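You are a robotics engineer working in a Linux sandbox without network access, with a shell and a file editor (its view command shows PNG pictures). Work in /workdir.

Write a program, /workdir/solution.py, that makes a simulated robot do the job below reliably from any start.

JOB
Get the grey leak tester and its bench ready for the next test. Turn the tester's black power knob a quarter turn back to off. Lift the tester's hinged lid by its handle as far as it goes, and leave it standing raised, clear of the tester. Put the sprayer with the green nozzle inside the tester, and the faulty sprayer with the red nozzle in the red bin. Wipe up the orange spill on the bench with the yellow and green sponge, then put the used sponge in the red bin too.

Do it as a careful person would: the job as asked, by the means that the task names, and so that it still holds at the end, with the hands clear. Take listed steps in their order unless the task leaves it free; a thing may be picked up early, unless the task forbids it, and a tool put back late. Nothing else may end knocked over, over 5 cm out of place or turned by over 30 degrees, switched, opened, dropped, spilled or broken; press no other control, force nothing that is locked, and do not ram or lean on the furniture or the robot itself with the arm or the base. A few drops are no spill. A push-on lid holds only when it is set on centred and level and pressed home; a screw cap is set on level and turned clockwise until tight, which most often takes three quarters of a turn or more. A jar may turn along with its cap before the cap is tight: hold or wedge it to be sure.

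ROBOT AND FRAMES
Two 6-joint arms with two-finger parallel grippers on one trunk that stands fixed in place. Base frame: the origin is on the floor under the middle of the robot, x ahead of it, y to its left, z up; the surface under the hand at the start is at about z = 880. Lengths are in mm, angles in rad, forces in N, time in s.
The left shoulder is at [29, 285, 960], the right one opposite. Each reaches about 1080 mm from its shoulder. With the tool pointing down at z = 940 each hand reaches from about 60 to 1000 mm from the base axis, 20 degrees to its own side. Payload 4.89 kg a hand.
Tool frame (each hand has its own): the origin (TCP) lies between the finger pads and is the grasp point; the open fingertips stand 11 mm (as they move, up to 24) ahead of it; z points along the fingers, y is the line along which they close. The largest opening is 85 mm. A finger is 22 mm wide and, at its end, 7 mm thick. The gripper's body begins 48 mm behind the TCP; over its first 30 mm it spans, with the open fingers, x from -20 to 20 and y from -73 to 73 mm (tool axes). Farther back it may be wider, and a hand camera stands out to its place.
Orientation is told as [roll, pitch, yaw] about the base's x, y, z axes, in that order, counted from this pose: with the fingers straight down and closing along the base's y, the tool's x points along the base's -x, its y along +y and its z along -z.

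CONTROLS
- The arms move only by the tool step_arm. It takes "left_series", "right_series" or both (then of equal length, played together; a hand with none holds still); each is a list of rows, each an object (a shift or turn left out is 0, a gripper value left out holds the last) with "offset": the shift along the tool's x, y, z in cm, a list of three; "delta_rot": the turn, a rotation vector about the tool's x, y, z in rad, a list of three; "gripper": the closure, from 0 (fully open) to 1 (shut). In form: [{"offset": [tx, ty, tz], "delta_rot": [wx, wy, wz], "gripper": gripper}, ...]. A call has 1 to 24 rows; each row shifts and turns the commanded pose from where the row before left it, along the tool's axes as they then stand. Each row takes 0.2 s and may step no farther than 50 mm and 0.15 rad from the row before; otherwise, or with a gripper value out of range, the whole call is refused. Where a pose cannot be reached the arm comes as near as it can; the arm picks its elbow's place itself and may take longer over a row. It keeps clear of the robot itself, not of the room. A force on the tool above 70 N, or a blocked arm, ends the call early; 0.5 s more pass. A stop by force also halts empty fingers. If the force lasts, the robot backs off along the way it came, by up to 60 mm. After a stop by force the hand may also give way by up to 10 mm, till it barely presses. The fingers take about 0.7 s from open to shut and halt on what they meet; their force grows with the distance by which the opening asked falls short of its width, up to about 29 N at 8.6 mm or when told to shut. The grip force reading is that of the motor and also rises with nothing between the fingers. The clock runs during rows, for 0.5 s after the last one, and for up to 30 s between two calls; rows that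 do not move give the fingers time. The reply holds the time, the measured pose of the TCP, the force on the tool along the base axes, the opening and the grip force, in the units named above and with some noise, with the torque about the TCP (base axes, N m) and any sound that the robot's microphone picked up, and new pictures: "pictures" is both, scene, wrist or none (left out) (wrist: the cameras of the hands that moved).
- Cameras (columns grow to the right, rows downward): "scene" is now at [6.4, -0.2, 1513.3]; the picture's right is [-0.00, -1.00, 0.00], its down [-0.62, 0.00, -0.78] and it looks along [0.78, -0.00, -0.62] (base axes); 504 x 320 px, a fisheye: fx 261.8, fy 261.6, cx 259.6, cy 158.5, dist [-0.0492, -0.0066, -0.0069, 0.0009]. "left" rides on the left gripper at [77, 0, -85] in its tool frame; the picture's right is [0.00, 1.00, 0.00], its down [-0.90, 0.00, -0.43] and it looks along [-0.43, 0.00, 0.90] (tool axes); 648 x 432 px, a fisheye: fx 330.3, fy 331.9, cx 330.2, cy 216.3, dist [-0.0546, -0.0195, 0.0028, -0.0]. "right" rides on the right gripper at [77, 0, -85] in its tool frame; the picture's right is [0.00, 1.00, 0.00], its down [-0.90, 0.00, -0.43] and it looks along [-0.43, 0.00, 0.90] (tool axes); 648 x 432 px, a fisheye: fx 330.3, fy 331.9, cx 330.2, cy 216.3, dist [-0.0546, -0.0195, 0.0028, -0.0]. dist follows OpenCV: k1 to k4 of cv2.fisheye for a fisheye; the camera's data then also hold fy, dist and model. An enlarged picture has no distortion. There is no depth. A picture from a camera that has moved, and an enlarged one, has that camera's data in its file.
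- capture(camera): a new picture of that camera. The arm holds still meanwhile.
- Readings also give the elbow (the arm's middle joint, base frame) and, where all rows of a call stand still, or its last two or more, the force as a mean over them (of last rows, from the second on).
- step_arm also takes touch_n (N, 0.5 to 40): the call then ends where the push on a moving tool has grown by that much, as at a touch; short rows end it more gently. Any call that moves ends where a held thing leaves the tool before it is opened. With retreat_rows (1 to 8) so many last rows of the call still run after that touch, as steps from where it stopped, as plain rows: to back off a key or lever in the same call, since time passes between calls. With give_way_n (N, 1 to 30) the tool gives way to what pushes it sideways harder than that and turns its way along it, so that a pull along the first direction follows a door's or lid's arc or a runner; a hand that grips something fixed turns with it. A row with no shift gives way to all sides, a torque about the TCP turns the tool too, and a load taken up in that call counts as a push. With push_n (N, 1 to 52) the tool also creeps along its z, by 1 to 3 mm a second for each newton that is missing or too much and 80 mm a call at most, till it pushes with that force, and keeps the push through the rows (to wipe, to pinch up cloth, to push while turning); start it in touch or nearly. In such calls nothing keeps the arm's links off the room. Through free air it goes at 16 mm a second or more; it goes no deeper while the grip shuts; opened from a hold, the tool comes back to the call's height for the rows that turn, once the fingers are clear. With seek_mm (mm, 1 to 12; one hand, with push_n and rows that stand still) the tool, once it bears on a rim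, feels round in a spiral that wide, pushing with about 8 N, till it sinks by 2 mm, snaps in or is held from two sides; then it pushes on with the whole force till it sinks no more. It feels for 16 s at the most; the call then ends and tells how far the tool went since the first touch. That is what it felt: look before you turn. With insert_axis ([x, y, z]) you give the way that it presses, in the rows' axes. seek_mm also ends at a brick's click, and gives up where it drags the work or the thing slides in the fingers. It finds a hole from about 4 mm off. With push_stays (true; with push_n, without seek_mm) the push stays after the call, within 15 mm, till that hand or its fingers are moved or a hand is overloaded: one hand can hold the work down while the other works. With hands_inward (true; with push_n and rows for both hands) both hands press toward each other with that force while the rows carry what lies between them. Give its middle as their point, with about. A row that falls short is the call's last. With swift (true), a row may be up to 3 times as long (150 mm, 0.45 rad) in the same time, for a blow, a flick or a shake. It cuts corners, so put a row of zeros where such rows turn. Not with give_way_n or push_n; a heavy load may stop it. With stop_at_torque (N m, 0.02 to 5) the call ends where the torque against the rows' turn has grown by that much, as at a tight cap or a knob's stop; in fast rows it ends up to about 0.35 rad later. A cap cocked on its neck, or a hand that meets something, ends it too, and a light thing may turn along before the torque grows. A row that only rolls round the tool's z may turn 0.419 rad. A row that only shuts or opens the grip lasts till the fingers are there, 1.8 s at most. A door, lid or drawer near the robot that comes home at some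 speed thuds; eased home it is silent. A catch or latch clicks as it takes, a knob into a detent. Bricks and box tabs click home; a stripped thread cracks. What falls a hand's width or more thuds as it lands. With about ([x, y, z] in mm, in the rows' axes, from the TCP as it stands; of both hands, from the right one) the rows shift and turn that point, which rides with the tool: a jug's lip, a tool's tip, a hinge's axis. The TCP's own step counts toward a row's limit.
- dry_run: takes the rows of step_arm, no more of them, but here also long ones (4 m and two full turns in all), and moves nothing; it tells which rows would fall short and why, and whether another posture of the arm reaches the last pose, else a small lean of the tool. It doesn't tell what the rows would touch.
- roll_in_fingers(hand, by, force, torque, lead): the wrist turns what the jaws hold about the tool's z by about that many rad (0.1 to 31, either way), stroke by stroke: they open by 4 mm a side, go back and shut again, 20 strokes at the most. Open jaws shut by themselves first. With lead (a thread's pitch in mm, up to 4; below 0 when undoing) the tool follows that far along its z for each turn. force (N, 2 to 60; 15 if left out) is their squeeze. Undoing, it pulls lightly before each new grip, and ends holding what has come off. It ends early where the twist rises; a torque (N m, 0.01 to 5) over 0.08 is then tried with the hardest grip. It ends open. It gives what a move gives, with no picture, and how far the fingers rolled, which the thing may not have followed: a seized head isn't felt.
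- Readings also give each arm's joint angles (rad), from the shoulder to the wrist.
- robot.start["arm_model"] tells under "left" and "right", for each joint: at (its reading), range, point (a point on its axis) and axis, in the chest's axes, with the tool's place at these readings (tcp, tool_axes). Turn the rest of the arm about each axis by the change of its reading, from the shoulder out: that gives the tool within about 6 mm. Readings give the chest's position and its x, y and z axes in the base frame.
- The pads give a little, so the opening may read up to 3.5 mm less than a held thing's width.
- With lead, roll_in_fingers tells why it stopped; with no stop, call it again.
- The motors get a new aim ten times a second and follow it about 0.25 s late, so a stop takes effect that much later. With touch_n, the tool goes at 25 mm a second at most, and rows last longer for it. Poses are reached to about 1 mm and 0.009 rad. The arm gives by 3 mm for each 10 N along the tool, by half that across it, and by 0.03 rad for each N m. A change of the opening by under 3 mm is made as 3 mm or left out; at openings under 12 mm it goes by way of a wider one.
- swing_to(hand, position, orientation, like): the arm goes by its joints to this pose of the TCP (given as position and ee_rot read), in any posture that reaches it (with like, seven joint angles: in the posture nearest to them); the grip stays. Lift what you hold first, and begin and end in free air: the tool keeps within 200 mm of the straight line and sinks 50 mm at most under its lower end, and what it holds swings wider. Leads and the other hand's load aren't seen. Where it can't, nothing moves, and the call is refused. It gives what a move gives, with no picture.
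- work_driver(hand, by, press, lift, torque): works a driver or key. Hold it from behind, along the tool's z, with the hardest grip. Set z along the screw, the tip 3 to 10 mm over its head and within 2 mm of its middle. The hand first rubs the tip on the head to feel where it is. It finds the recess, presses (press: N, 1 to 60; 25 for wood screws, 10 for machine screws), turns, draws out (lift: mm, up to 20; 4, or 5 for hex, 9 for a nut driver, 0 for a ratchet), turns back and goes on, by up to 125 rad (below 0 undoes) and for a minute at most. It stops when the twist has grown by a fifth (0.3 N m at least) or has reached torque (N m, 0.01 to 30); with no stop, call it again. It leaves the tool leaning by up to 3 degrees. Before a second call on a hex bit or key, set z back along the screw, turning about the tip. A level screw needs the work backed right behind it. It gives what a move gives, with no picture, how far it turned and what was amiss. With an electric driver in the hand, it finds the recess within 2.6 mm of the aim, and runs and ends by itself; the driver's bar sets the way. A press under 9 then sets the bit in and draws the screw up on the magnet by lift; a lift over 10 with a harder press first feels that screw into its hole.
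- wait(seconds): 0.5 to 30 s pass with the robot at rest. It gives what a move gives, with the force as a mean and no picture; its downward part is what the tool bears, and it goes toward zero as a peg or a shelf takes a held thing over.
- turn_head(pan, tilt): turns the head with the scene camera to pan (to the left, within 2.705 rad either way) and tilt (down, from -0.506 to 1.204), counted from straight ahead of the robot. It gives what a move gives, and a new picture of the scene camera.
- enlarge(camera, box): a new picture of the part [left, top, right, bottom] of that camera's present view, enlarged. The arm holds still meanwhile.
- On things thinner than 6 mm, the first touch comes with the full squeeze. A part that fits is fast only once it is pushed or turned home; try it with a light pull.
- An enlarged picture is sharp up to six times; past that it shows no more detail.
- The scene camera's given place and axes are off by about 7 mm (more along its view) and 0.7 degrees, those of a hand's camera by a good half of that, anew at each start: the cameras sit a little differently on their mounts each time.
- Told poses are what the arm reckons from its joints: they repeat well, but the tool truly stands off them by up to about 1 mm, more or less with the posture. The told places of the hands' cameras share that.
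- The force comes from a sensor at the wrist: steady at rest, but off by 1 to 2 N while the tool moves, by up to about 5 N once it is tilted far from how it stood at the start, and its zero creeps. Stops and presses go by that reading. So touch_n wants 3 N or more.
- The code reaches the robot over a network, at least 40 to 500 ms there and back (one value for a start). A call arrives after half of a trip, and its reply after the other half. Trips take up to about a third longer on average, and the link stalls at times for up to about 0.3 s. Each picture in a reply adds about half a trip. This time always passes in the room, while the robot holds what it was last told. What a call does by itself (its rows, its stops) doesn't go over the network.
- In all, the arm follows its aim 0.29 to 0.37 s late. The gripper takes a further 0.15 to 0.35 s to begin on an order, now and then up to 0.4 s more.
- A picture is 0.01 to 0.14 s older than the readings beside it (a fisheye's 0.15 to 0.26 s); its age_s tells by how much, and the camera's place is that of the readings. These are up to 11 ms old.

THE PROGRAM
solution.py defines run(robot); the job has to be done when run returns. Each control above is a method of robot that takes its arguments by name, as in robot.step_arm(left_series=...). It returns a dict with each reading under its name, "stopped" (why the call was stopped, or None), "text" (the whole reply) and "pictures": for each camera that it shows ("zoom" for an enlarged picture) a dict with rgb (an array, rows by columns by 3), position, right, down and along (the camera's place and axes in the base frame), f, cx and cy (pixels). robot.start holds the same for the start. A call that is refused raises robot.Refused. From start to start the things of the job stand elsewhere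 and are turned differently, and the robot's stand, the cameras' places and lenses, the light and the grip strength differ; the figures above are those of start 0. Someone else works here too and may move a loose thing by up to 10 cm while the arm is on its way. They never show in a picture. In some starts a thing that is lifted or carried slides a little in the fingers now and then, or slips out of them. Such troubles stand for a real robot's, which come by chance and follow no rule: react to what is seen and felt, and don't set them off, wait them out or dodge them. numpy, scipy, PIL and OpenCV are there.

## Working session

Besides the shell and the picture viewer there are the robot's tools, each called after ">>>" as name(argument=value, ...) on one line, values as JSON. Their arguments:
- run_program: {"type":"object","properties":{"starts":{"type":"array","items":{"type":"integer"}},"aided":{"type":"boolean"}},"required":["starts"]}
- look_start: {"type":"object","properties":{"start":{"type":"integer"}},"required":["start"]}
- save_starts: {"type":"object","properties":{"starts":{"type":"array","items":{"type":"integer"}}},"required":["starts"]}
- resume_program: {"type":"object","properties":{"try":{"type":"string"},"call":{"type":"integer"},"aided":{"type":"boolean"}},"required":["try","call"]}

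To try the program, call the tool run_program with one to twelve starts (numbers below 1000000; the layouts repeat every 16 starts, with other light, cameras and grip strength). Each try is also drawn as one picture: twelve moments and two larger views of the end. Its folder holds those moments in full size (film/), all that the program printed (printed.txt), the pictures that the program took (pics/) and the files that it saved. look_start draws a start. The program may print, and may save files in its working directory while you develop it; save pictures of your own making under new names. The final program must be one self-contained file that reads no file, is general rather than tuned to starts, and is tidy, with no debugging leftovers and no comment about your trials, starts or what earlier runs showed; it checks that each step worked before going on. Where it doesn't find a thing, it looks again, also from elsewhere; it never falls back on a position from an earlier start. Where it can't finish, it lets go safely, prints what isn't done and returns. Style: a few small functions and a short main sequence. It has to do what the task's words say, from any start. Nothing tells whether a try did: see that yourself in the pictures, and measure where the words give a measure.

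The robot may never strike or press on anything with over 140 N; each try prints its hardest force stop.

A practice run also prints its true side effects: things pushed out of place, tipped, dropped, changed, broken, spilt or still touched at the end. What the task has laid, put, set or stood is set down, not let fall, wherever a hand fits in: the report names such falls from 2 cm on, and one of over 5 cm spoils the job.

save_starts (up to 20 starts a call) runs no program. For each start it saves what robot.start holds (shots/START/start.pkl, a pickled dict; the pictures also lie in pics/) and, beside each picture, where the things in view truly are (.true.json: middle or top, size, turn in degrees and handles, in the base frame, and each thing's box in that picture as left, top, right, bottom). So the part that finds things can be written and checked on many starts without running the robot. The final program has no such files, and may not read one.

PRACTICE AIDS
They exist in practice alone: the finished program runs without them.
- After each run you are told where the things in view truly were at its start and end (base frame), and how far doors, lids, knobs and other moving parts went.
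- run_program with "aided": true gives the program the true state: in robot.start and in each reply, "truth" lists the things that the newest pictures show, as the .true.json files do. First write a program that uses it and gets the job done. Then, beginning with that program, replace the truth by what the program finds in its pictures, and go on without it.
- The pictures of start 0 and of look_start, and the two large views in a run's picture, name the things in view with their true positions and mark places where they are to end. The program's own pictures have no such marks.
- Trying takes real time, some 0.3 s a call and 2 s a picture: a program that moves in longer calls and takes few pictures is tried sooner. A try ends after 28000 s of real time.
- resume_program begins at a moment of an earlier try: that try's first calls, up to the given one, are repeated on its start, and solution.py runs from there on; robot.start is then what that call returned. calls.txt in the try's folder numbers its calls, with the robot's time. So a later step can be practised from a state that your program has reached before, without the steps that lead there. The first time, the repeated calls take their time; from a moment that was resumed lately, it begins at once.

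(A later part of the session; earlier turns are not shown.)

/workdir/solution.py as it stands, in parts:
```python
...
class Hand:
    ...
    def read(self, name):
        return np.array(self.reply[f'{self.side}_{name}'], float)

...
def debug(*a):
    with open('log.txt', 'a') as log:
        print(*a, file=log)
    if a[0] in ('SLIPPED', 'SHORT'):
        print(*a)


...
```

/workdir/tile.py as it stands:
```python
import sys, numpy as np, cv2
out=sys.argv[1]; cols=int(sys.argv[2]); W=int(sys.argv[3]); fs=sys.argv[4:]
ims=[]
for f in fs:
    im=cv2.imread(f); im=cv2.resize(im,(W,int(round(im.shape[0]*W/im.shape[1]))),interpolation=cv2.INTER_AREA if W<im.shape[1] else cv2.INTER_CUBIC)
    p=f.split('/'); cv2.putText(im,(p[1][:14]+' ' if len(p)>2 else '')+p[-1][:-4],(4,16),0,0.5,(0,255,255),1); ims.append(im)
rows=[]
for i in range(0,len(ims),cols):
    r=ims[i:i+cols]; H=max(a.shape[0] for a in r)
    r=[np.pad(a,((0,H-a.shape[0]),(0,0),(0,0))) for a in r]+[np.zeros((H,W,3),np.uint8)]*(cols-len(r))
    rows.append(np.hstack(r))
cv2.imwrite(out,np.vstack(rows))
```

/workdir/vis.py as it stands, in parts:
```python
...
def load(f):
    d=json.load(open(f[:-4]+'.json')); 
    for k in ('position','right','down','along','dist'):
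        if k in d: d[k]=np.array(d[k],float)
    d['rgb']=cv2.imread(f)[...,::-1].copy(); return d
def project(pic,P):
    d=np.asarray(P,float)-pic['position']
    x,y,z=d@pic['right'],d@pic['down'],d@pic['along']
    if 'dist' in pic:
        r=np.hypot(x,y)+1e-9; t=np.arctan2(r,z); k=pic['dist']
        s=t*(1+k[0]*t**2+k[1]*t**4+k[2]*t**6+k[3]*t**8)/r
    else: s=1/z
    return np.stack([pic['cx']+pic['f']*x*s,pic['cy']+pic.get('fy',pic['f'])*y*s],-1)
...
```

>>> run_program(starts=[34,35,37,43,44,55,56,61], aided=true)

```text
start 34: the program ran to its end; ended at 491 s after 215 calls; force stops 0; side effects: stray green was dropped, not set down; green tipped sprayer was let fall 21 cm into its place; picture: runs/039_start34/film.png
truly, at the start (base frame, mm): tester power switch middle [498.0, 385.0, 944.0], turned to 90.0 degrees (shut 0.0, open 90.0); tester lid middle [655.0, 270.0, 1109.0], turned to -0.0 degrees (shut 0.0, open 100.0); green tipped sprayer middle [346.0, 111.0, 891.0], turned -95.0 degrees; tester chamber top [658.0, 270.0, 932.0], turned -90.0 degrees; red tipped sprayer middle [289.0, 375.0, 891.0], turned -90.0 degrees; red reject bin top [735.0, -100.0, 883.0], turned -90.0 degrees; sponge middle [504.0, -344.0, 896.0]
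truly, at the end (base frame, mm): tester power switch middle [498.0, 385.0, 944.0], turned to 0.0 degrees (shut 0.0, open 90.0); tester lid middle [791.0, 270.0, 1233.0], turned to 100.0 degrees (shut 0.0, open 100.0); green tipped sprayer middle [684.0, 273.0, 943.0], turned 118.0 degrees; tester chamber top [658.0, 270.0, 932.0], turned -90.0 degrees; red tipped sprayer middle [739.0, -100.0, 894.0], turned -177.0 degrees; red reject bin top [733.0, -101.0, 883.0], turned -90.0 degrees; sponge middle [759.0, -109.0, 904.0]
truly, parts that move: tester power switch turns from 0 (shut) to 90 (open) degrees: 90 at the start, -0 to 90 on the way, 0 at the end; tester lid turns from 0 (shut) to 100 (open) degrees: -0 at the start, -0 to 100 on the way, 100 at the end; test button slides from 0 (shut) to 4 (open) mm: -0 at the start, -0 to -0 on the way, -0 at the end; sprayer trigger turns from 0 (shut) to 20 (open) degrees: -0 at the start, -0 to -0 on the way, -0 at the end; sprayer trigger turns from 0 (shut) to 20 (open) degrees: -0 at the start, -0 to -0 on the way, -0 at the end; sprayer trigger turns from 0 (shut) to 20 (open) degrees: -0 at the start, -0 to -0 on the way, -0 at the end; top drawer slides from 0 (shut) to 420 (open) mm: 0 at the start, 0 to 0 on the way, 0 at the end; middle drawer slides from 0 (shut) to 420 (open) mm: 0 at the start, 0 to 0 on the way, 0 at the end
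INJECT drop green nozzle [ 624.  210. 1201.] t 197.7
INJECT drop e red nozzle [ 398.   46. 1031.] t 277.2
INJECT drop sponge [ 441. -208. 1030.] t 409.5

start 35: the program ran to its end; ended at 495 s after 239 calls; force stops 0; side effects: none; picture: runs/039_start35/film.png
truly, at the start (base frame, mm): tester power switch middle [698.0, 335.0, 944.0], turned to 90.0 degrees (shut 0.0, open 90.0); tester lid middle [855.0, 220.0, 1109.0], turned to -0.0 degrees (shut 0.0, open 100.0); green tipped sprayer middle [546.0, 61.0, 891.0], turned -95.0 degrees; red tipped sprayer middle [489.0, 325.0, 891.0], turned -90.0 degrees; red reject bin top [935.0, -150.0, 883.0], turned -90.0 degrees; sponge middle [720.0, -178.0, 896.0]
truly, at the end (base frame, mm): tester power switch middle [698.0, 335.0, 944.0], turned to -0.0 degrees (shut 0.0, open 90.0); tester lid middle [991.0, 220.0, 1233.0], turned to 100.0 degrees (shut 0.0, open 100.0); green tipped sprayer middle [884.0, 225.0, 943.0], turned -123.0 degrees; tester chamber top [858.0, 220.0, 932.0], turned -90.0 degrees; red tipped sprayer middle [928.0, -159.0, 894.0], turned -168.0 degrees; red reject bin top [933.0, -151.0, 883.0], turned -90.0 degrees; sponge middle [971.0, -157.0, 902.0]
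truly, parts that move: tester power switch turns from 0 (shut) to 90 (open) degrees: 90 at the start, -0 to 90 on the way, -0 at the end; tester lid turns from 0 (shut) to 100 (open) degrees: -0 at the start, -0 to 100 on the way, 100 at the end; sprayer trigger turns from 0 (shut) to 20 (open) degrees: -0 at the start, -0 to -0 on the way, -0 at the end; sprayer trigger turns from 0 (shut) to 20 (open) degrees: -0 at the start, -0 to -0 on the way, -0 at the end; test button slides from 0 (shut) to 4 (open) mm: -0 at the start, -0 to -0 on the way, -0 at the end; top drawer slides from 0 (shut) to 420 (open) mm: 0 at the start, 0 to 0 on the way, 0 at the end; sprayer trigger turns from 0 (shut) to 20 (open) degrees: -0 at the start, -0 to -0 on the way, -0 at the end; middle drawer slides from 0 (shut) to 420 (open) mm: 0 at the start, 0 to 0 on the way, 0 at the end
INJECT drop green nozzle [ 545.    5. 1096.] t 168.6
INJECT drop e red nozzle [ 592.   30. 1032.] t 291.8
INJECT drop sponge [ 566. -260.  909.] t 422.8

start 37: the program ran to its end; ended at 573 s after 240 calls; force stops 0; side effects: none; picture: runs/039_start37/film.png
truly, at the start (base frame, mm): tester power switch middle [598.0, 385.0, 944.0], turned to 90.0 degrees (shut 0.0, open 90.0); tester lid middle [755.0, 270.0, 1109.0], turned to -0.0 degrees (shut 0.0, open 100.0); green tipped sprayer middle [446.0, 111.0, 891.0], turned -95.0 degrees; red tipped sprayer middle [389.0, 375.0, 891.0], turned -90.0 degrees; red reject bin top [835.0, -100.0, 883.0], turned -90.0 degrees; sponge middle [654.0, -51.0, 896.0]
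truly, at the end (base frame, mm): tester power switch middle [598.0, 385.0, 944.0], turned to 0.0 degrees (shut 0.0, open 90.0); tester lid middle [891.0, 270.0, 1233.0], turned to 100.0 degrees (shut 0.0, open 100.0); green tipped sprayer middle [734.0, 277.0, 943.0], turned -56.0 degrees; tester chamber top [757.0, 270.0, 932.0], turned -90.0 degrees; red tipped sprayer middle [832.0, -111.0, 895.0], turned -168.0 degrees; red reject bin top [835.0, -100.0, 883.0], turned -90.0 degrees; sponge middle [868.0, -109.0, 903.0]
truly, parts that move: tester power switch turns from 0 (shut) to 90 (open) degrees: 90 at the start, -0 to 90 on the way, 0 at the end; tester lid turns from 0 (shut) to 100 (open) degrees: -0 at the start, -0 to 100 on the way, 100 at the end; sprayer trigger turns from 0 (shut) to 20 (open) degrees: -0 at the start, -0 to -0 on the way, -0 at the end; sprayer trigger turns from 0 (shut) to 20 (open) degrees: -0 at the start, -0 to -0 on the way, -0 at the end; test button slides from 0 (shut) to 4 (open) mm: -0 at the start, -0 to -0 on the way, -0 at the end; top drawer slides from 0 (shut) to 420 (open) mm: 0 at the start, 0 to 0 on the way, 0 at the end; sprayer trigger turns from 0 (shut) to 20 (open) degrees: -0 at the start, -0 to -0 on the way, -0 at the end; middle drawer slides from 0 (shut) to 420 (open) mm: 0 at the start, 0 to 0 on the way, 0 at the end
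INJECT drop green nozzle [ 448.   57. 1130.] t 181.1
INJECT drop e red nozzle [ 454.  182. 1030.] t 324.2
INJECT drop sponge [ 446. -101.  910.] t 494.5

start 43: the program ran to its end; ended at 516 s after 248 calls; force stops 0; side effects: none; picture: runs/039_start43/film.png
truly, at the start (base frame, mm): tester power switch middle [698.0, 385.0, 944.0], turned to 90.0 degrees (shut 0.0, open 90.0); tester lid middle [855.0, 270.0, 1109.0], turned to -0.0 degrees (shut 0.0, open 100.0); green tipped sprayer middle [546.0, 111.0, 891.0], turned -95.0 degrees; red tipped sprayer middle [489.0, 375.0, 891.0], turned -90.0 degrees; red reject bin top [935.0, -100.0, 883.0], turned -90.0 degrees; sponge middle [676.0, -265.0, 896.0]
truly, at the end (base frame, mm): tester power switch middle [698.0, 385.0, 944.0], turned to 0.0 degrees (shut 0.0, open 90.0); tester lid middle [991.0, 270.0, 1233.0], turned to 100.0 degrees (shut 0.0, open 100.0); green tipped sprayer middle [833.0, 262.0, 943.0], turned 56.0 degrees; tester chamber top [858.0, 270.0, 932.0], turned -90.0 degrees; red tipped sprayer middle [928.0, -105.0, 894.0], turned -174.0 degrees; red reject bin top [935.0, -100.0, 883.0], turned -90.0 degrees; sponge middle [972.0, -104.0, 905.0]
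truly, parts that move: tester power switch turns from 0 (shut) to 90 (open) degrees: 90 at the start, -0 to 90 on the way, 0 at the end; tester lid turns from 0 (shut) to 100 (open) degrees: -0 at the start, -0 to 100 on the way, 100 at the end; sprayer trigger turns from 0 (shut) to 20 (open) degrees: -0 at the start, -0 to -0 on the way, -0 at the end; sprayer trigger turns from 0 (shut) to 20 (open) degrees: -0 at the start, -0 to -0 on the way, -0 at the end; test button slides from 0 (shut) to 4 (open) mm: -0 at the start, -0 to -0 on the way, -0 at the end; top drawer slides from 0 (shut) to 420 (open) mm: 0 at the start, 0 to 0 on the way, 0 at the end; sprayer trigger turns from 0 (shut) to 20 (open) degrees: -0 at the start, -0 to -0 on the way, -0 at the end; middle drawer slides from 0 (shut) to 420 (open) mm: 0 at the start, 0 to 0 on the way, 0 at the end
INJECT drop green nozzle [ 548.   56. 1131.] t 171.3
INJECT drop e red nozzle [ 527.  210. 1031.] t 297.6
INJECT drop sponge [ 569. -128.  909.] t 435.1

start 44: the program ran to its end; ended at 507 s after 244 calls; force stops 0; side effects: none; picture: runs/039_start44/film.png
truly, at the start (base frame, mm): tester power switch middle [648.0, 285.0, 944.0], turned to 90.0 degrees (shut 0.0, open 90.0); tester lid middle [805.0, 170.0, 1109.0], turned to -0.0 degrees (shut 0.0, open 100.0); green tipped sprayer middle [496.0, 11.0, 891.0], turned -95.0 degrees; red tipped sprayer middle [439.0, 275.0, 891.0], turned -90.0 degrees; red reject bin top [885.0, -200.0, 883.0], turned -90.0 degrees; sponge middle [765.0, -441.0, 896.0]
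truly, at the end (base frame, mm): tester power switch middle [648.0, 285.0, 944.0], turned to 0.0 degrees (shut 0.0, open 90.0); tester lid middle [941.0, 170.0, 1233.0], turned to 100.0 degrees (shut 0.0, open 100.0); green tipped sprayer middle [789.0, 178.0, 943.0], turned -60.0 degrees; tester chamber top [808.0, 170.0, 932.0], turned -90.0 degrees; red tipped sprayer middle [885.0, -197.0, 894.0], turned 175.0 degrees; red reject bin top [883.0, -200.0, 883.0], turned -90.0 degrees; sponge middle [913.0, -209.0, 904.0]
truly, parts that move: tester power switch turns from 0 (shut) to 90 (open) degrees: 90 at the start, -0 to 90 on the way, 0 at the end; tester lid turns from 0 (shut) to 100 (open) degrees: -0 at the start, -0 to 100 on the way, 100 at the end; sprayer trigger turns from 0 (shut) to 20 (open) degrees: -0 at the start, -0 to -0 on the way, -0 at the end; sprayer trigger turns from 0 (shut) to 20 (open) degrees: -0 at the start, -0 to -0 on the way, -0 at the end; test button slides from 0 (shut) to 4 (open) mm: -0 at the start, -0 to -0 on the way, -0 at the end; top drawer slides from 0 (shut) to 420 (open) mm: 0 at the start, 0 to 0 on the way, 0 at the end; sprayer trigger turns from 0 (shut) to 20 (open) degrees: -0 at the start, -0 to -0 on the way, -0 at the end; middle drawer slides from 0 (shut) to 420 (open) mm: 0 at the start, 0 to 0 on the way, 0 at the end
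INJECT drop green nozzle [ 499.  -44. 1166.] t 165.3
INJECT drop e red nozzle [445. 221. 956.] t 298.5
INJECT drop sponge [ 581. -235. 1031.] t 435.9

start 55: the program ran to its end; ended at 327 s after 160 calls; force stops 0; side effects: stray red on the floor; stray red was dropped, not set down; sponge was laid on the spill, not wiped over it; red tipped sprayer was let fall 15 cm into its place; picture: runs/039_start55/film.png
truly, at the start (base frame, mm): tester power switch middle [648.0, 335.0, 944.0], turned to 90.0 degrees (shut 0.0, open 90.0); tester lid middle [805.0, 220.0, 1109.0], turned to -0.0 degrees (shut 0.0, open 100.0); green tipped sprayer middle [496.0, 61.0, 891.0], turned -95.0 degrees; red tipped sprayer middle [439.0, 325.0, 891.0], turned -90.0 degrees; red reject bin top [885.0, -150.0, 883.0], turned -90.0 degrees; sponge middle [592.0, -443.0, 896.0]
truly, at the end (base frame, mm): tester power switch middle [648.0, 335.0, 944.0], turned to 0.0 degrees (shut 0.0, open 90.0); tester lid middle [941.0, 220.0, 1233.0], turned to 100.0 degrees (shut 0.0, open 100.0); green tipped sprayer middle [833.0, 214.0, 943.0], turned 123.0 degrees; tester chamber top [808.0, 220.0, 932.0], turned -90.0 degrees; red tipped sprayer middle [358.0, -87.0, 11.0], turned 41.0 degrees; red reject bin top [885.0, -150.0, 883.0], turned -90.0 degrees; sponge middle [592.0, -443.0, 896.0]
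truly, parts that move: tester power switch turns from 0 (shut) to 90 (open) degrees: 90 at the start, -0 to 90 on the way, 0 at the end; tester lid turns from 0 (shut) to 100 (open) degrees: -0 at the start, -0 to 100 on the way, 100 at the end; sprayer trigger turns from 0 (shut) to 20 (open) degrees: -0 at the start, -0 to -0 on the way, -0 at the end; sprayer trigger turns from 0 (shut) to 20 (open) degrees: -0 at the start, -0 to -0 on the way, -0 at the end; test button slides from 0 (shut) to 4 (open) mm: -0 at the start, -0 to -0 on the way, -0 at the end; top drawer slides from 0 (shut) to 420 (open) mm: 0 at the start, 0 to 0 on the way, 0 at the end; sprayer trigger turns from 0 (shut) to 20 (open) degrees: -0 at the start, -0 to -0 on the way, -0 at the end; middle drawer slides from 0 (shut) to 420 (open) mm: 0 at the start, 0 to 0 on the way, 0 at the end
INJECT drop green nozzle [498.   6. 990.] t 165.5
INJECT drop e red nozzle [ 475.  118. 1030.] t 287.8
Stopped: the sprayer with the red nozzle was not found. Not done: putting the red sprayer in the bin, wiping up the spill, putting the sponge in the bin.

start 56: the program ran to its end; ended at 491 s after 239 calls; force stops 0; side effects: none; picture: runs/039_start56/film.png
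truly, at the start (base frame, mm): tester power switch middle [698.0, 335.0, 944.0], turned to 90.0 degrees (shut 0.0, open 90.0); tester lid middle [855.0, 220.0, 1109.0], turned to -0.0 degrees (shut 0.0, open 100.0); green tipped sprayer middle [546.0, 61.0, 891.0], turned -95.0 degrees; red tipped sprayer middle [489.0, 325.0, 891.0], turned -90.0 degrees; red reject bin top [935.0, -150.0, 883.0], turned -90.0 degrees; sponge middle [532.0, -420.0, 896.0]
truly, at the end (base frame, mm): tester power switch middle [698.0, 335.0, 944.0], turned to 0.0 degrees (shut 0.0, open 90.0); tester lid middle [991.0, 220.0, 1233.0], turned to 100.0 degrees (shut 0.0, open 100.0); green tipped sprayer middle [834.0, 226.0, 943.0], turned -58.0 degrees; tester chamber top [858.0, 220.0, 932.0], turned -90.0 degrees; red tipped sprayer middle [931.0, -162.0, 894.0], turned -170.0 degrees; red reject bin top [934.0, -151.0, 883.0], turned -90.0 degrees; sponge middle [973.0, -161.0, 902.0]
truly, parts that move: tester power switch turns from 0 (shut) to 90 (open) degrees: 90 at the start, -0 to 90 on the way, 0 at the end; tester lid turns from 0 (shut) to 100 (open) degrees: -0 at the start, -0 to 100 on the way, 100 at the end; sprayer trigger turns from 0 (shut) to 20 (open) degrees: -0 at the start, -0 to -0 on the way, -0 at the end; sprayer trigger turns from 0 (shut) to 20 (open) degrees: -0 at the start, -0 to -0 on the way, -0 at the end; test button slides from 0 (shut) to 4 (open) mm: -0 at the start, -0 to -0 on the way, -0 at the end; top drawer slides from 0 (shut) to 420 (open) mm: 0 at the start, 0 to 0 on the way, 0 at the end; sprayer trigger turns from 0 (shut) to 20 (open) degrees: -0 at the start, -0 to -0 on the way, -0 at the end; middle drawer slides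 from 0 (shut) to 420 (open) mm: 0 at the start, 0 to 0 on the way, 0 at the end
INJECT drop green nozzle [ 549.    6. 1060.] t 156.4
INJECT drop e red nozzle [ 556.   94. 1030.] t 283.2
INJECT drop sponge [ 579. -274.  909.] t 422.4

start 61: the program ran to its end; ended at 496 s after 256 calls; force stops 0; side effects: red tipped sprayer was let fall 4 cm into its place; picture: runs/039_start61/film.png
truly, at the start (base frame, mm): tester power switch middle [598.0, 385.0, 944.0], turned to 90.0 degrees (shut 0.0, open 90.0); tester lid middle [755.0, 270.0, 1109.0], turned to -0.0 degrees (shut 0.0, open 100.0); green tipped sprayer middle [446.0, 111.0, 891.0], turned -95.0 degrees; red tipped sprayer middle [389.0, 375.0, 891.0], turned -90.0 degrees; red reject bin top [835.0, -100.0, 883.0], turned -90.0 degrees; sponge middle [686.0, -322.0, 896.0]
truly, at the end (base frame, mm): tester power switch middle [598.0, 385.0, 944.0], turned to 0.0 degrees (shut 0.0, open 90.0); tester lid middle [891.0, 270.0, 1233.0], turned to 100.0 degrees (shut 0.0, open 100.0); green tipped sprayer middle [786.0, 272.0, 943.0], turned -127.0 degrees; tester chamber top [758.0, 270.0, 932.0], turned -90.0 degrees; red tipped sprayer middle [801.0, -88.0, 931.0], turned 57.0 degrees; red reject bin top [835.0, -99.0, 883.0], turned -90.0 degrees; sponge middle [868.0, -112.0, 921.0]
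truly, parts that move: tester power switch turns from 0 (shut) to 90 (open) degrees: 90 at the start, -0 to 90 on the way, 0 at the end; tester lid turns from 0 (shut) to 100 (open) degrees: -0 at the start, -0 to 100 on the way, 100 at the end; sprayer trigger turns from 0 (shut) to 20 (open) degrees: -0 at the start, -0 to -0 on the way, -0 at the end; sprayer trigger turns from 0 (shut) to 20 (open) degrees: -0 at the start, -0 to -0 on the way, -0 at the end; test button slides from 0 (shut) to 4 (open) mm: -0 at the start, -0 to -0 on the way, -0 at the end; top drawer slides from 0 (shut) to 420 (open) mm: 0 at the start, 0 to 0 on the way, 0 at the end; sprayer trigger turns from 0 (shut) to 20 (open) degrees: -0 at the start, -0 to -0 on the way, -0 at the end; middle drawer slides from 0 (shut) to 420 (open) mm: 0 at the start, 0 to 0 on the way, 0 at the end
INJECT drop green nozzle [448.  57. 990.] t 159.8
INJECT drop e red nozzle [ 721.  -77. 1030.] t 278.8
INJECT drop sponge [ 479. -195.  909.] t 343.2
```

```bash
cd /workdir && python summ.py 039 | cut -c1-330 | grep -v "JUMP\|MOVED"; grep -h "^shows" runs/039_*/log.txt | sort | uniq | cut -c1-100 | awk '{printf "%s; ", $0}'; echo
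cat > final.py <<'EOF'
import ast, re
text = ''.join(open(f'src/{name}.py').read() for name in ('a_core', 'b_vision', 'c_steps'))
text = ''.join(line for line in text.splitlines(True) if not line.lstrip().startswith('debug('))
open('solution.py', 'w').write(text)
tree = ast.parse(text)
used = {n.id for n in ast.walk(tree) if isinstance(n, ast.Name) and isinstance(n.ctx, ast.Load)} | {n.attr for n in ast.walk(tree) if isinstance(n, ast.Attribute) and isinstance(n.ctx, ast.Load)}
defined = {n.name for n in ast.walk(tree) if isinstance(n, (ast.FunctionDef, ast.ClassDef))} | {n.id for n in ast.walk(tree) if isinstance(n, ast.Name) and isinstance(n.ctx, ast.Store)} | {n.attr for n in ast.walk(tree) if isinstance(n, ast.Attribute) and isinstance(n.ctx, ast.Store)}
print('unused', defined - used)
for f in ast.walk(tree):
    if isinstance(f, ast.FunctionDef):
        loads = {n.id for n in ast.walk(f) if isinstance(n, ast.Name) and isinstance(n.ctx, ast.Load)}
        stores = {n.id for n in ast.walk(f) if isinstance(n, ast.Name) and isinstance(n.ctx, ast.Store)} | {a.arg for a in f.args.args}
        if stores - loads - {'_'}: print(f.name, 'unused', stores - loads - {'_'})
        if f.end_lineno - f.lineno > 20: print('long', f.name, f.end_lineno - f.lineno)
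for i, line in enumerate(text.splitlines(), 1):
    if len(line) > 120 or 'debug' in line: print(i, len(line), line)
print(len(text.splitlines()), 'lines')
EOF
python final.py
```

```text
039_start34 finds 7 downs 4 grips ['30.4 35.1', '30.7 34.5', '30.4 34.7', '40.0 10.1'] lower z ['-2.5', '4.3', '3.4'] press ['910.5'] clings ['[5651]'] spill ['[]'] knobs 1 lid ['78']
039_start35 finds 7 downs 5 grips ['30.4 38.9', '30.4 38.5', '30.7 38.8', '30.7 38.7', '40.8 9.3'] lower z ['0.2', '-2.9', '4.3', '2.5'] press ['908.7', '911.1'] clings ['[5412]'] spill ['[]'] knobs 1 lid ['62']
039_start37 finds 7 downs 5 grips ['30.4 43.4', '30.9 43.0', '30.4 42.8', '30.4 42.6', '39.3 9.2'] lower z ['0.6', '-2.9', '4.7', '3.3'] press ['909.8', '911.5'] clings ['[5472]'] spill ['[]'] knobs 1 lid ['70']
039_start43 finds 9 downs 5 grips ['30.4 27.4', '30.4 28.2', '30.4 27.7', '30.4 27.8', '41.2 8.7'] lower z ['0.4', '-3.2', '5.', '3.'] press ['909.3', '909.7'] clings ['[4832]'] spill ['[]'] knobs 1 lid ['62']
039_start44 finds 8 downs 5 grips ['30.4 42.9', '29.5 42.8', '30.8 42.9', '30.4 42.2', '40.4 9.8'] lower z ['0.9', '-2.2', '3.8'] press ['910.6'] clings ['[6291]'] spill ['[]'] knobs 1 lid ['64']
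039_start55 finds 9 downs 3 grips ['30.4 24.8', '30.4 24.2', '30.8 24.4'] lower z ['0.4'] press [] clings [] spill [] knobs 1 lid ['66']
039_start56 finds 7 downs 5 grips ['30.4 26.6', '30.4 26.6', '30.4 26.9', '30.4 26.9', '40.4 9.5'] lower z ['0.1', '-3.1', '3.4'] press ['908.6', '909.1'] clings ['[5393]'] spill ['[]'] knobs 1 lid ['62']
039_start61 finds 6 downs 4 grips ['30.8 32.1', '30.4 32.0', '30.4 31.7', '41.2 9.2'] lower z ['3.9', '38.7', '31.2', '7.2', '6.5', '7.', '4.7', '1.3', '8.1', '2.5'] press ['908.8', '910.'] clings ['[9691]', '[9524]', '[9073]', '[8791]'] spill ['[]'] knobs 1 lid ['70']
shows green [(-41, 179)]; shows green [(-42, 166)]; shows green [(-43, 104)]; shows green [(-88, 235)]; shows green [(-92, 250)]; shows green [(-96, 239)]; shows green [(11, 441)]; shows green [(11, 492), (-83, 193)]; shows green [(8, 244)]; shows green [(9, 223), (-46, 173)]; shows green []; shows pale [(-23, 1585)]; shows pale [(-51, 1713)]; shows pale [(-52, 1657)]; shows pale [(-52, 1675)]; shows pale [(-53, 1705)]; shows pale [(-53, 1750)]; shows pale [(-53, 2022)]; shows pale [(102, 389)]; shows pale [(96, 75), (99, 69)]; shows pale []; shows sponge [(-41, 3701)]; shows sponge [(-44, 3734)]; shows sponge [(-44, 4004)]; shows sponge [(-44, 4516)]; shows sponge [(-45, 3778)]; shows sponge [(-45, 3785)]; shows sponge [(-48, 3534)]; 
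unused {'_', '__init__', 'run'}
long sponge_into_bin 21
416 121         if thing.hallmark and not any(norm(mark.mean(0) - blob.mean(0)) < 65 for mark in view.blobs(thing.hallmark, 60)):
618 121     """Lowers the held thing by feel and lets go. If it lands over `slack` too high, lifts it again and returns False."""
661 126             targets = [chamber.offset(8 * way, -48 * way * place.side, 0, 90 - 90 * way - 33 * place.side) for way in (1, -1)]
662 126             position, axes = min((moved_with(grasp, place, target) for target in targets), key=lambda pose: hand.twist(*pose))
850 lines
```

```bash
cd /workdir && grep -n "shows green" runs/039_*/log.txt | cut -c1-100; for s in 43 37 35; do ls runs/039_start$s/pics | grep "left.png" | tr '\n' ' '; echo; done
```

```text
runs/039_start34/log.txt:23:shows green [(-96, 239)]
runs/039_start35/log.txt:21:shows green [(11, 441)]
runs/039_start35/log.txt:28:shows green [(11, 492), (-83, 193)]
runs/039_start37/log.txt:20:shows green [(8, 244)]
runs/039_start37/log.txt:27:shows green [(9, 223), (-46, 173)]
runs/039_start43/log.txt:22:shows green []
runs/039_start43/log.txt:29:shows green [(-42, 166)]
runs/039_start44/log.txt:20:shows green []
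runs/039_start44/log.txt:28:shows green [(-41, 179)]
runs/039_start55/log.txt:20:shows green []
runs/039_start55/log.txt:27:shows green [(-88, 235)]
runs/039_start56/log.txt:20:shows green []
runs/039_start56/log.txt:27:shows green [(-43, 104)]
runs/039_start61/log.txt:20:shows green []
runs/039_start61/log.txt:27:shows green [(-92, 250)]
000_left.png 002_left.png 009_left.png 015_left.png 018_left.png 022_left.png 074_left.png 084_left.png 105_left.png 109_left.png 133_left.png 
000_left.png 002_left.png 009_left.png 016_left.png 019_left.png 023_left.png 075_left.png 100_left.png 105_left.png 130_left.png 
000_left.png 002_left.png 009_left.png 015_left.png 018_left.png 022_left.png 074_left.png 104_left.png 109_left.png 133_left.png 
```

```bash
cd /workdir && python tile.py /tmp/t.png 2 600 runs/039_start35/pics/133_left.png runs/039_start37/pics/130_left.png runs/039_start43/pics/133_left.png $(ls runs/039_start56/pics/*left.png | tail -1)
```

```text
(no output)
```

View /tmp/t.png

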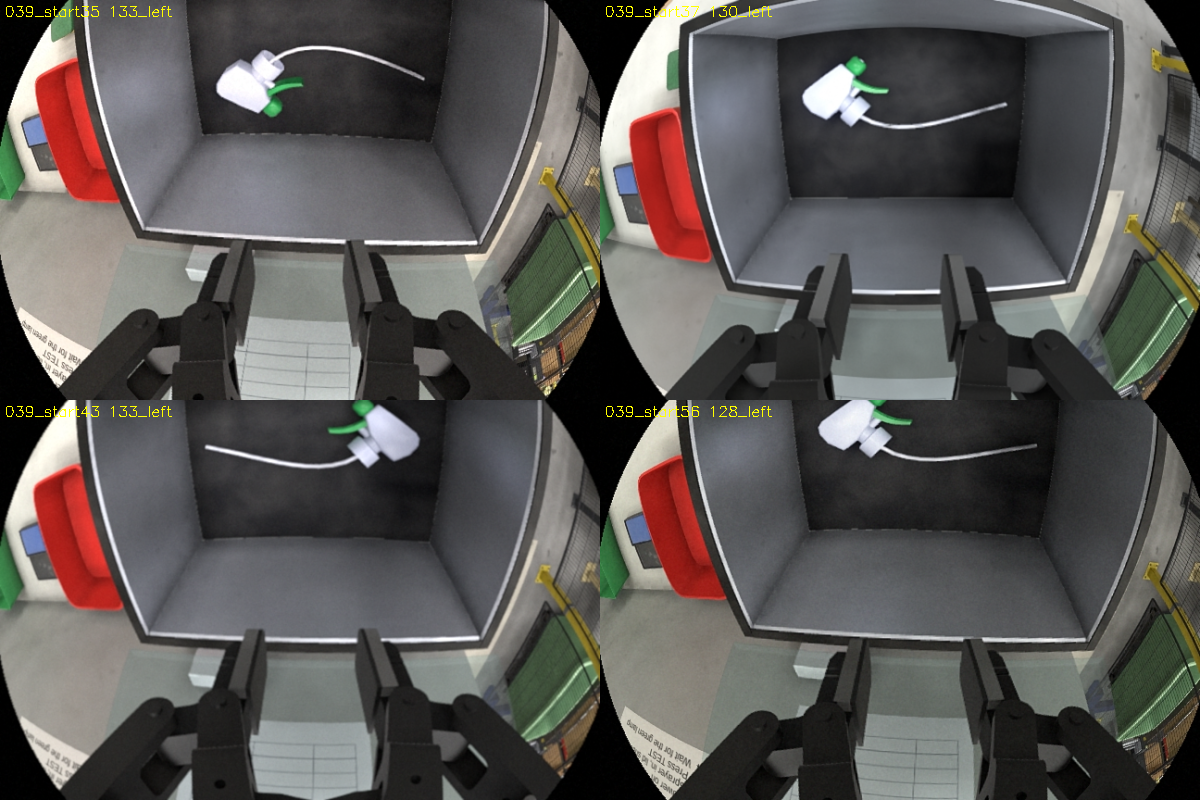

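```bash
cd /workdir && python - <<'EOF'
import vis, cv2, numpy as np
ims=[]
for f,(cx,cy) in (('runs/039_start37/pics/130_left.png',(757,270)),('runs/039_start35/pics/133_left.png',(858,220))):
    p=vis.load(f); im=p['rgb'][...,::-1].copy()
    for z,L,W,col in ((932+182,200,280,(0,0,255)),(932+170,200,280,(0,255,255))):
        t=np.linspace(-1,1,20)
        pts=np.vstack([np.c_[t,t*0+1],np.c_[t*0+1,-t],np.c_[-t,t*0-1],np.c_[t*0-1,t]])*[L/2,W/2]+[cx,cy]
        cv2.polylines(im,[np.int32(vis.project(p,np.c_[pts,np.full(len(pts),z)]))],True,col,1)
    ims.append(im)
cv2.imwrite('/tmp/t.png',np.hstack(ims))
EOF
```

```text
(no output)
```

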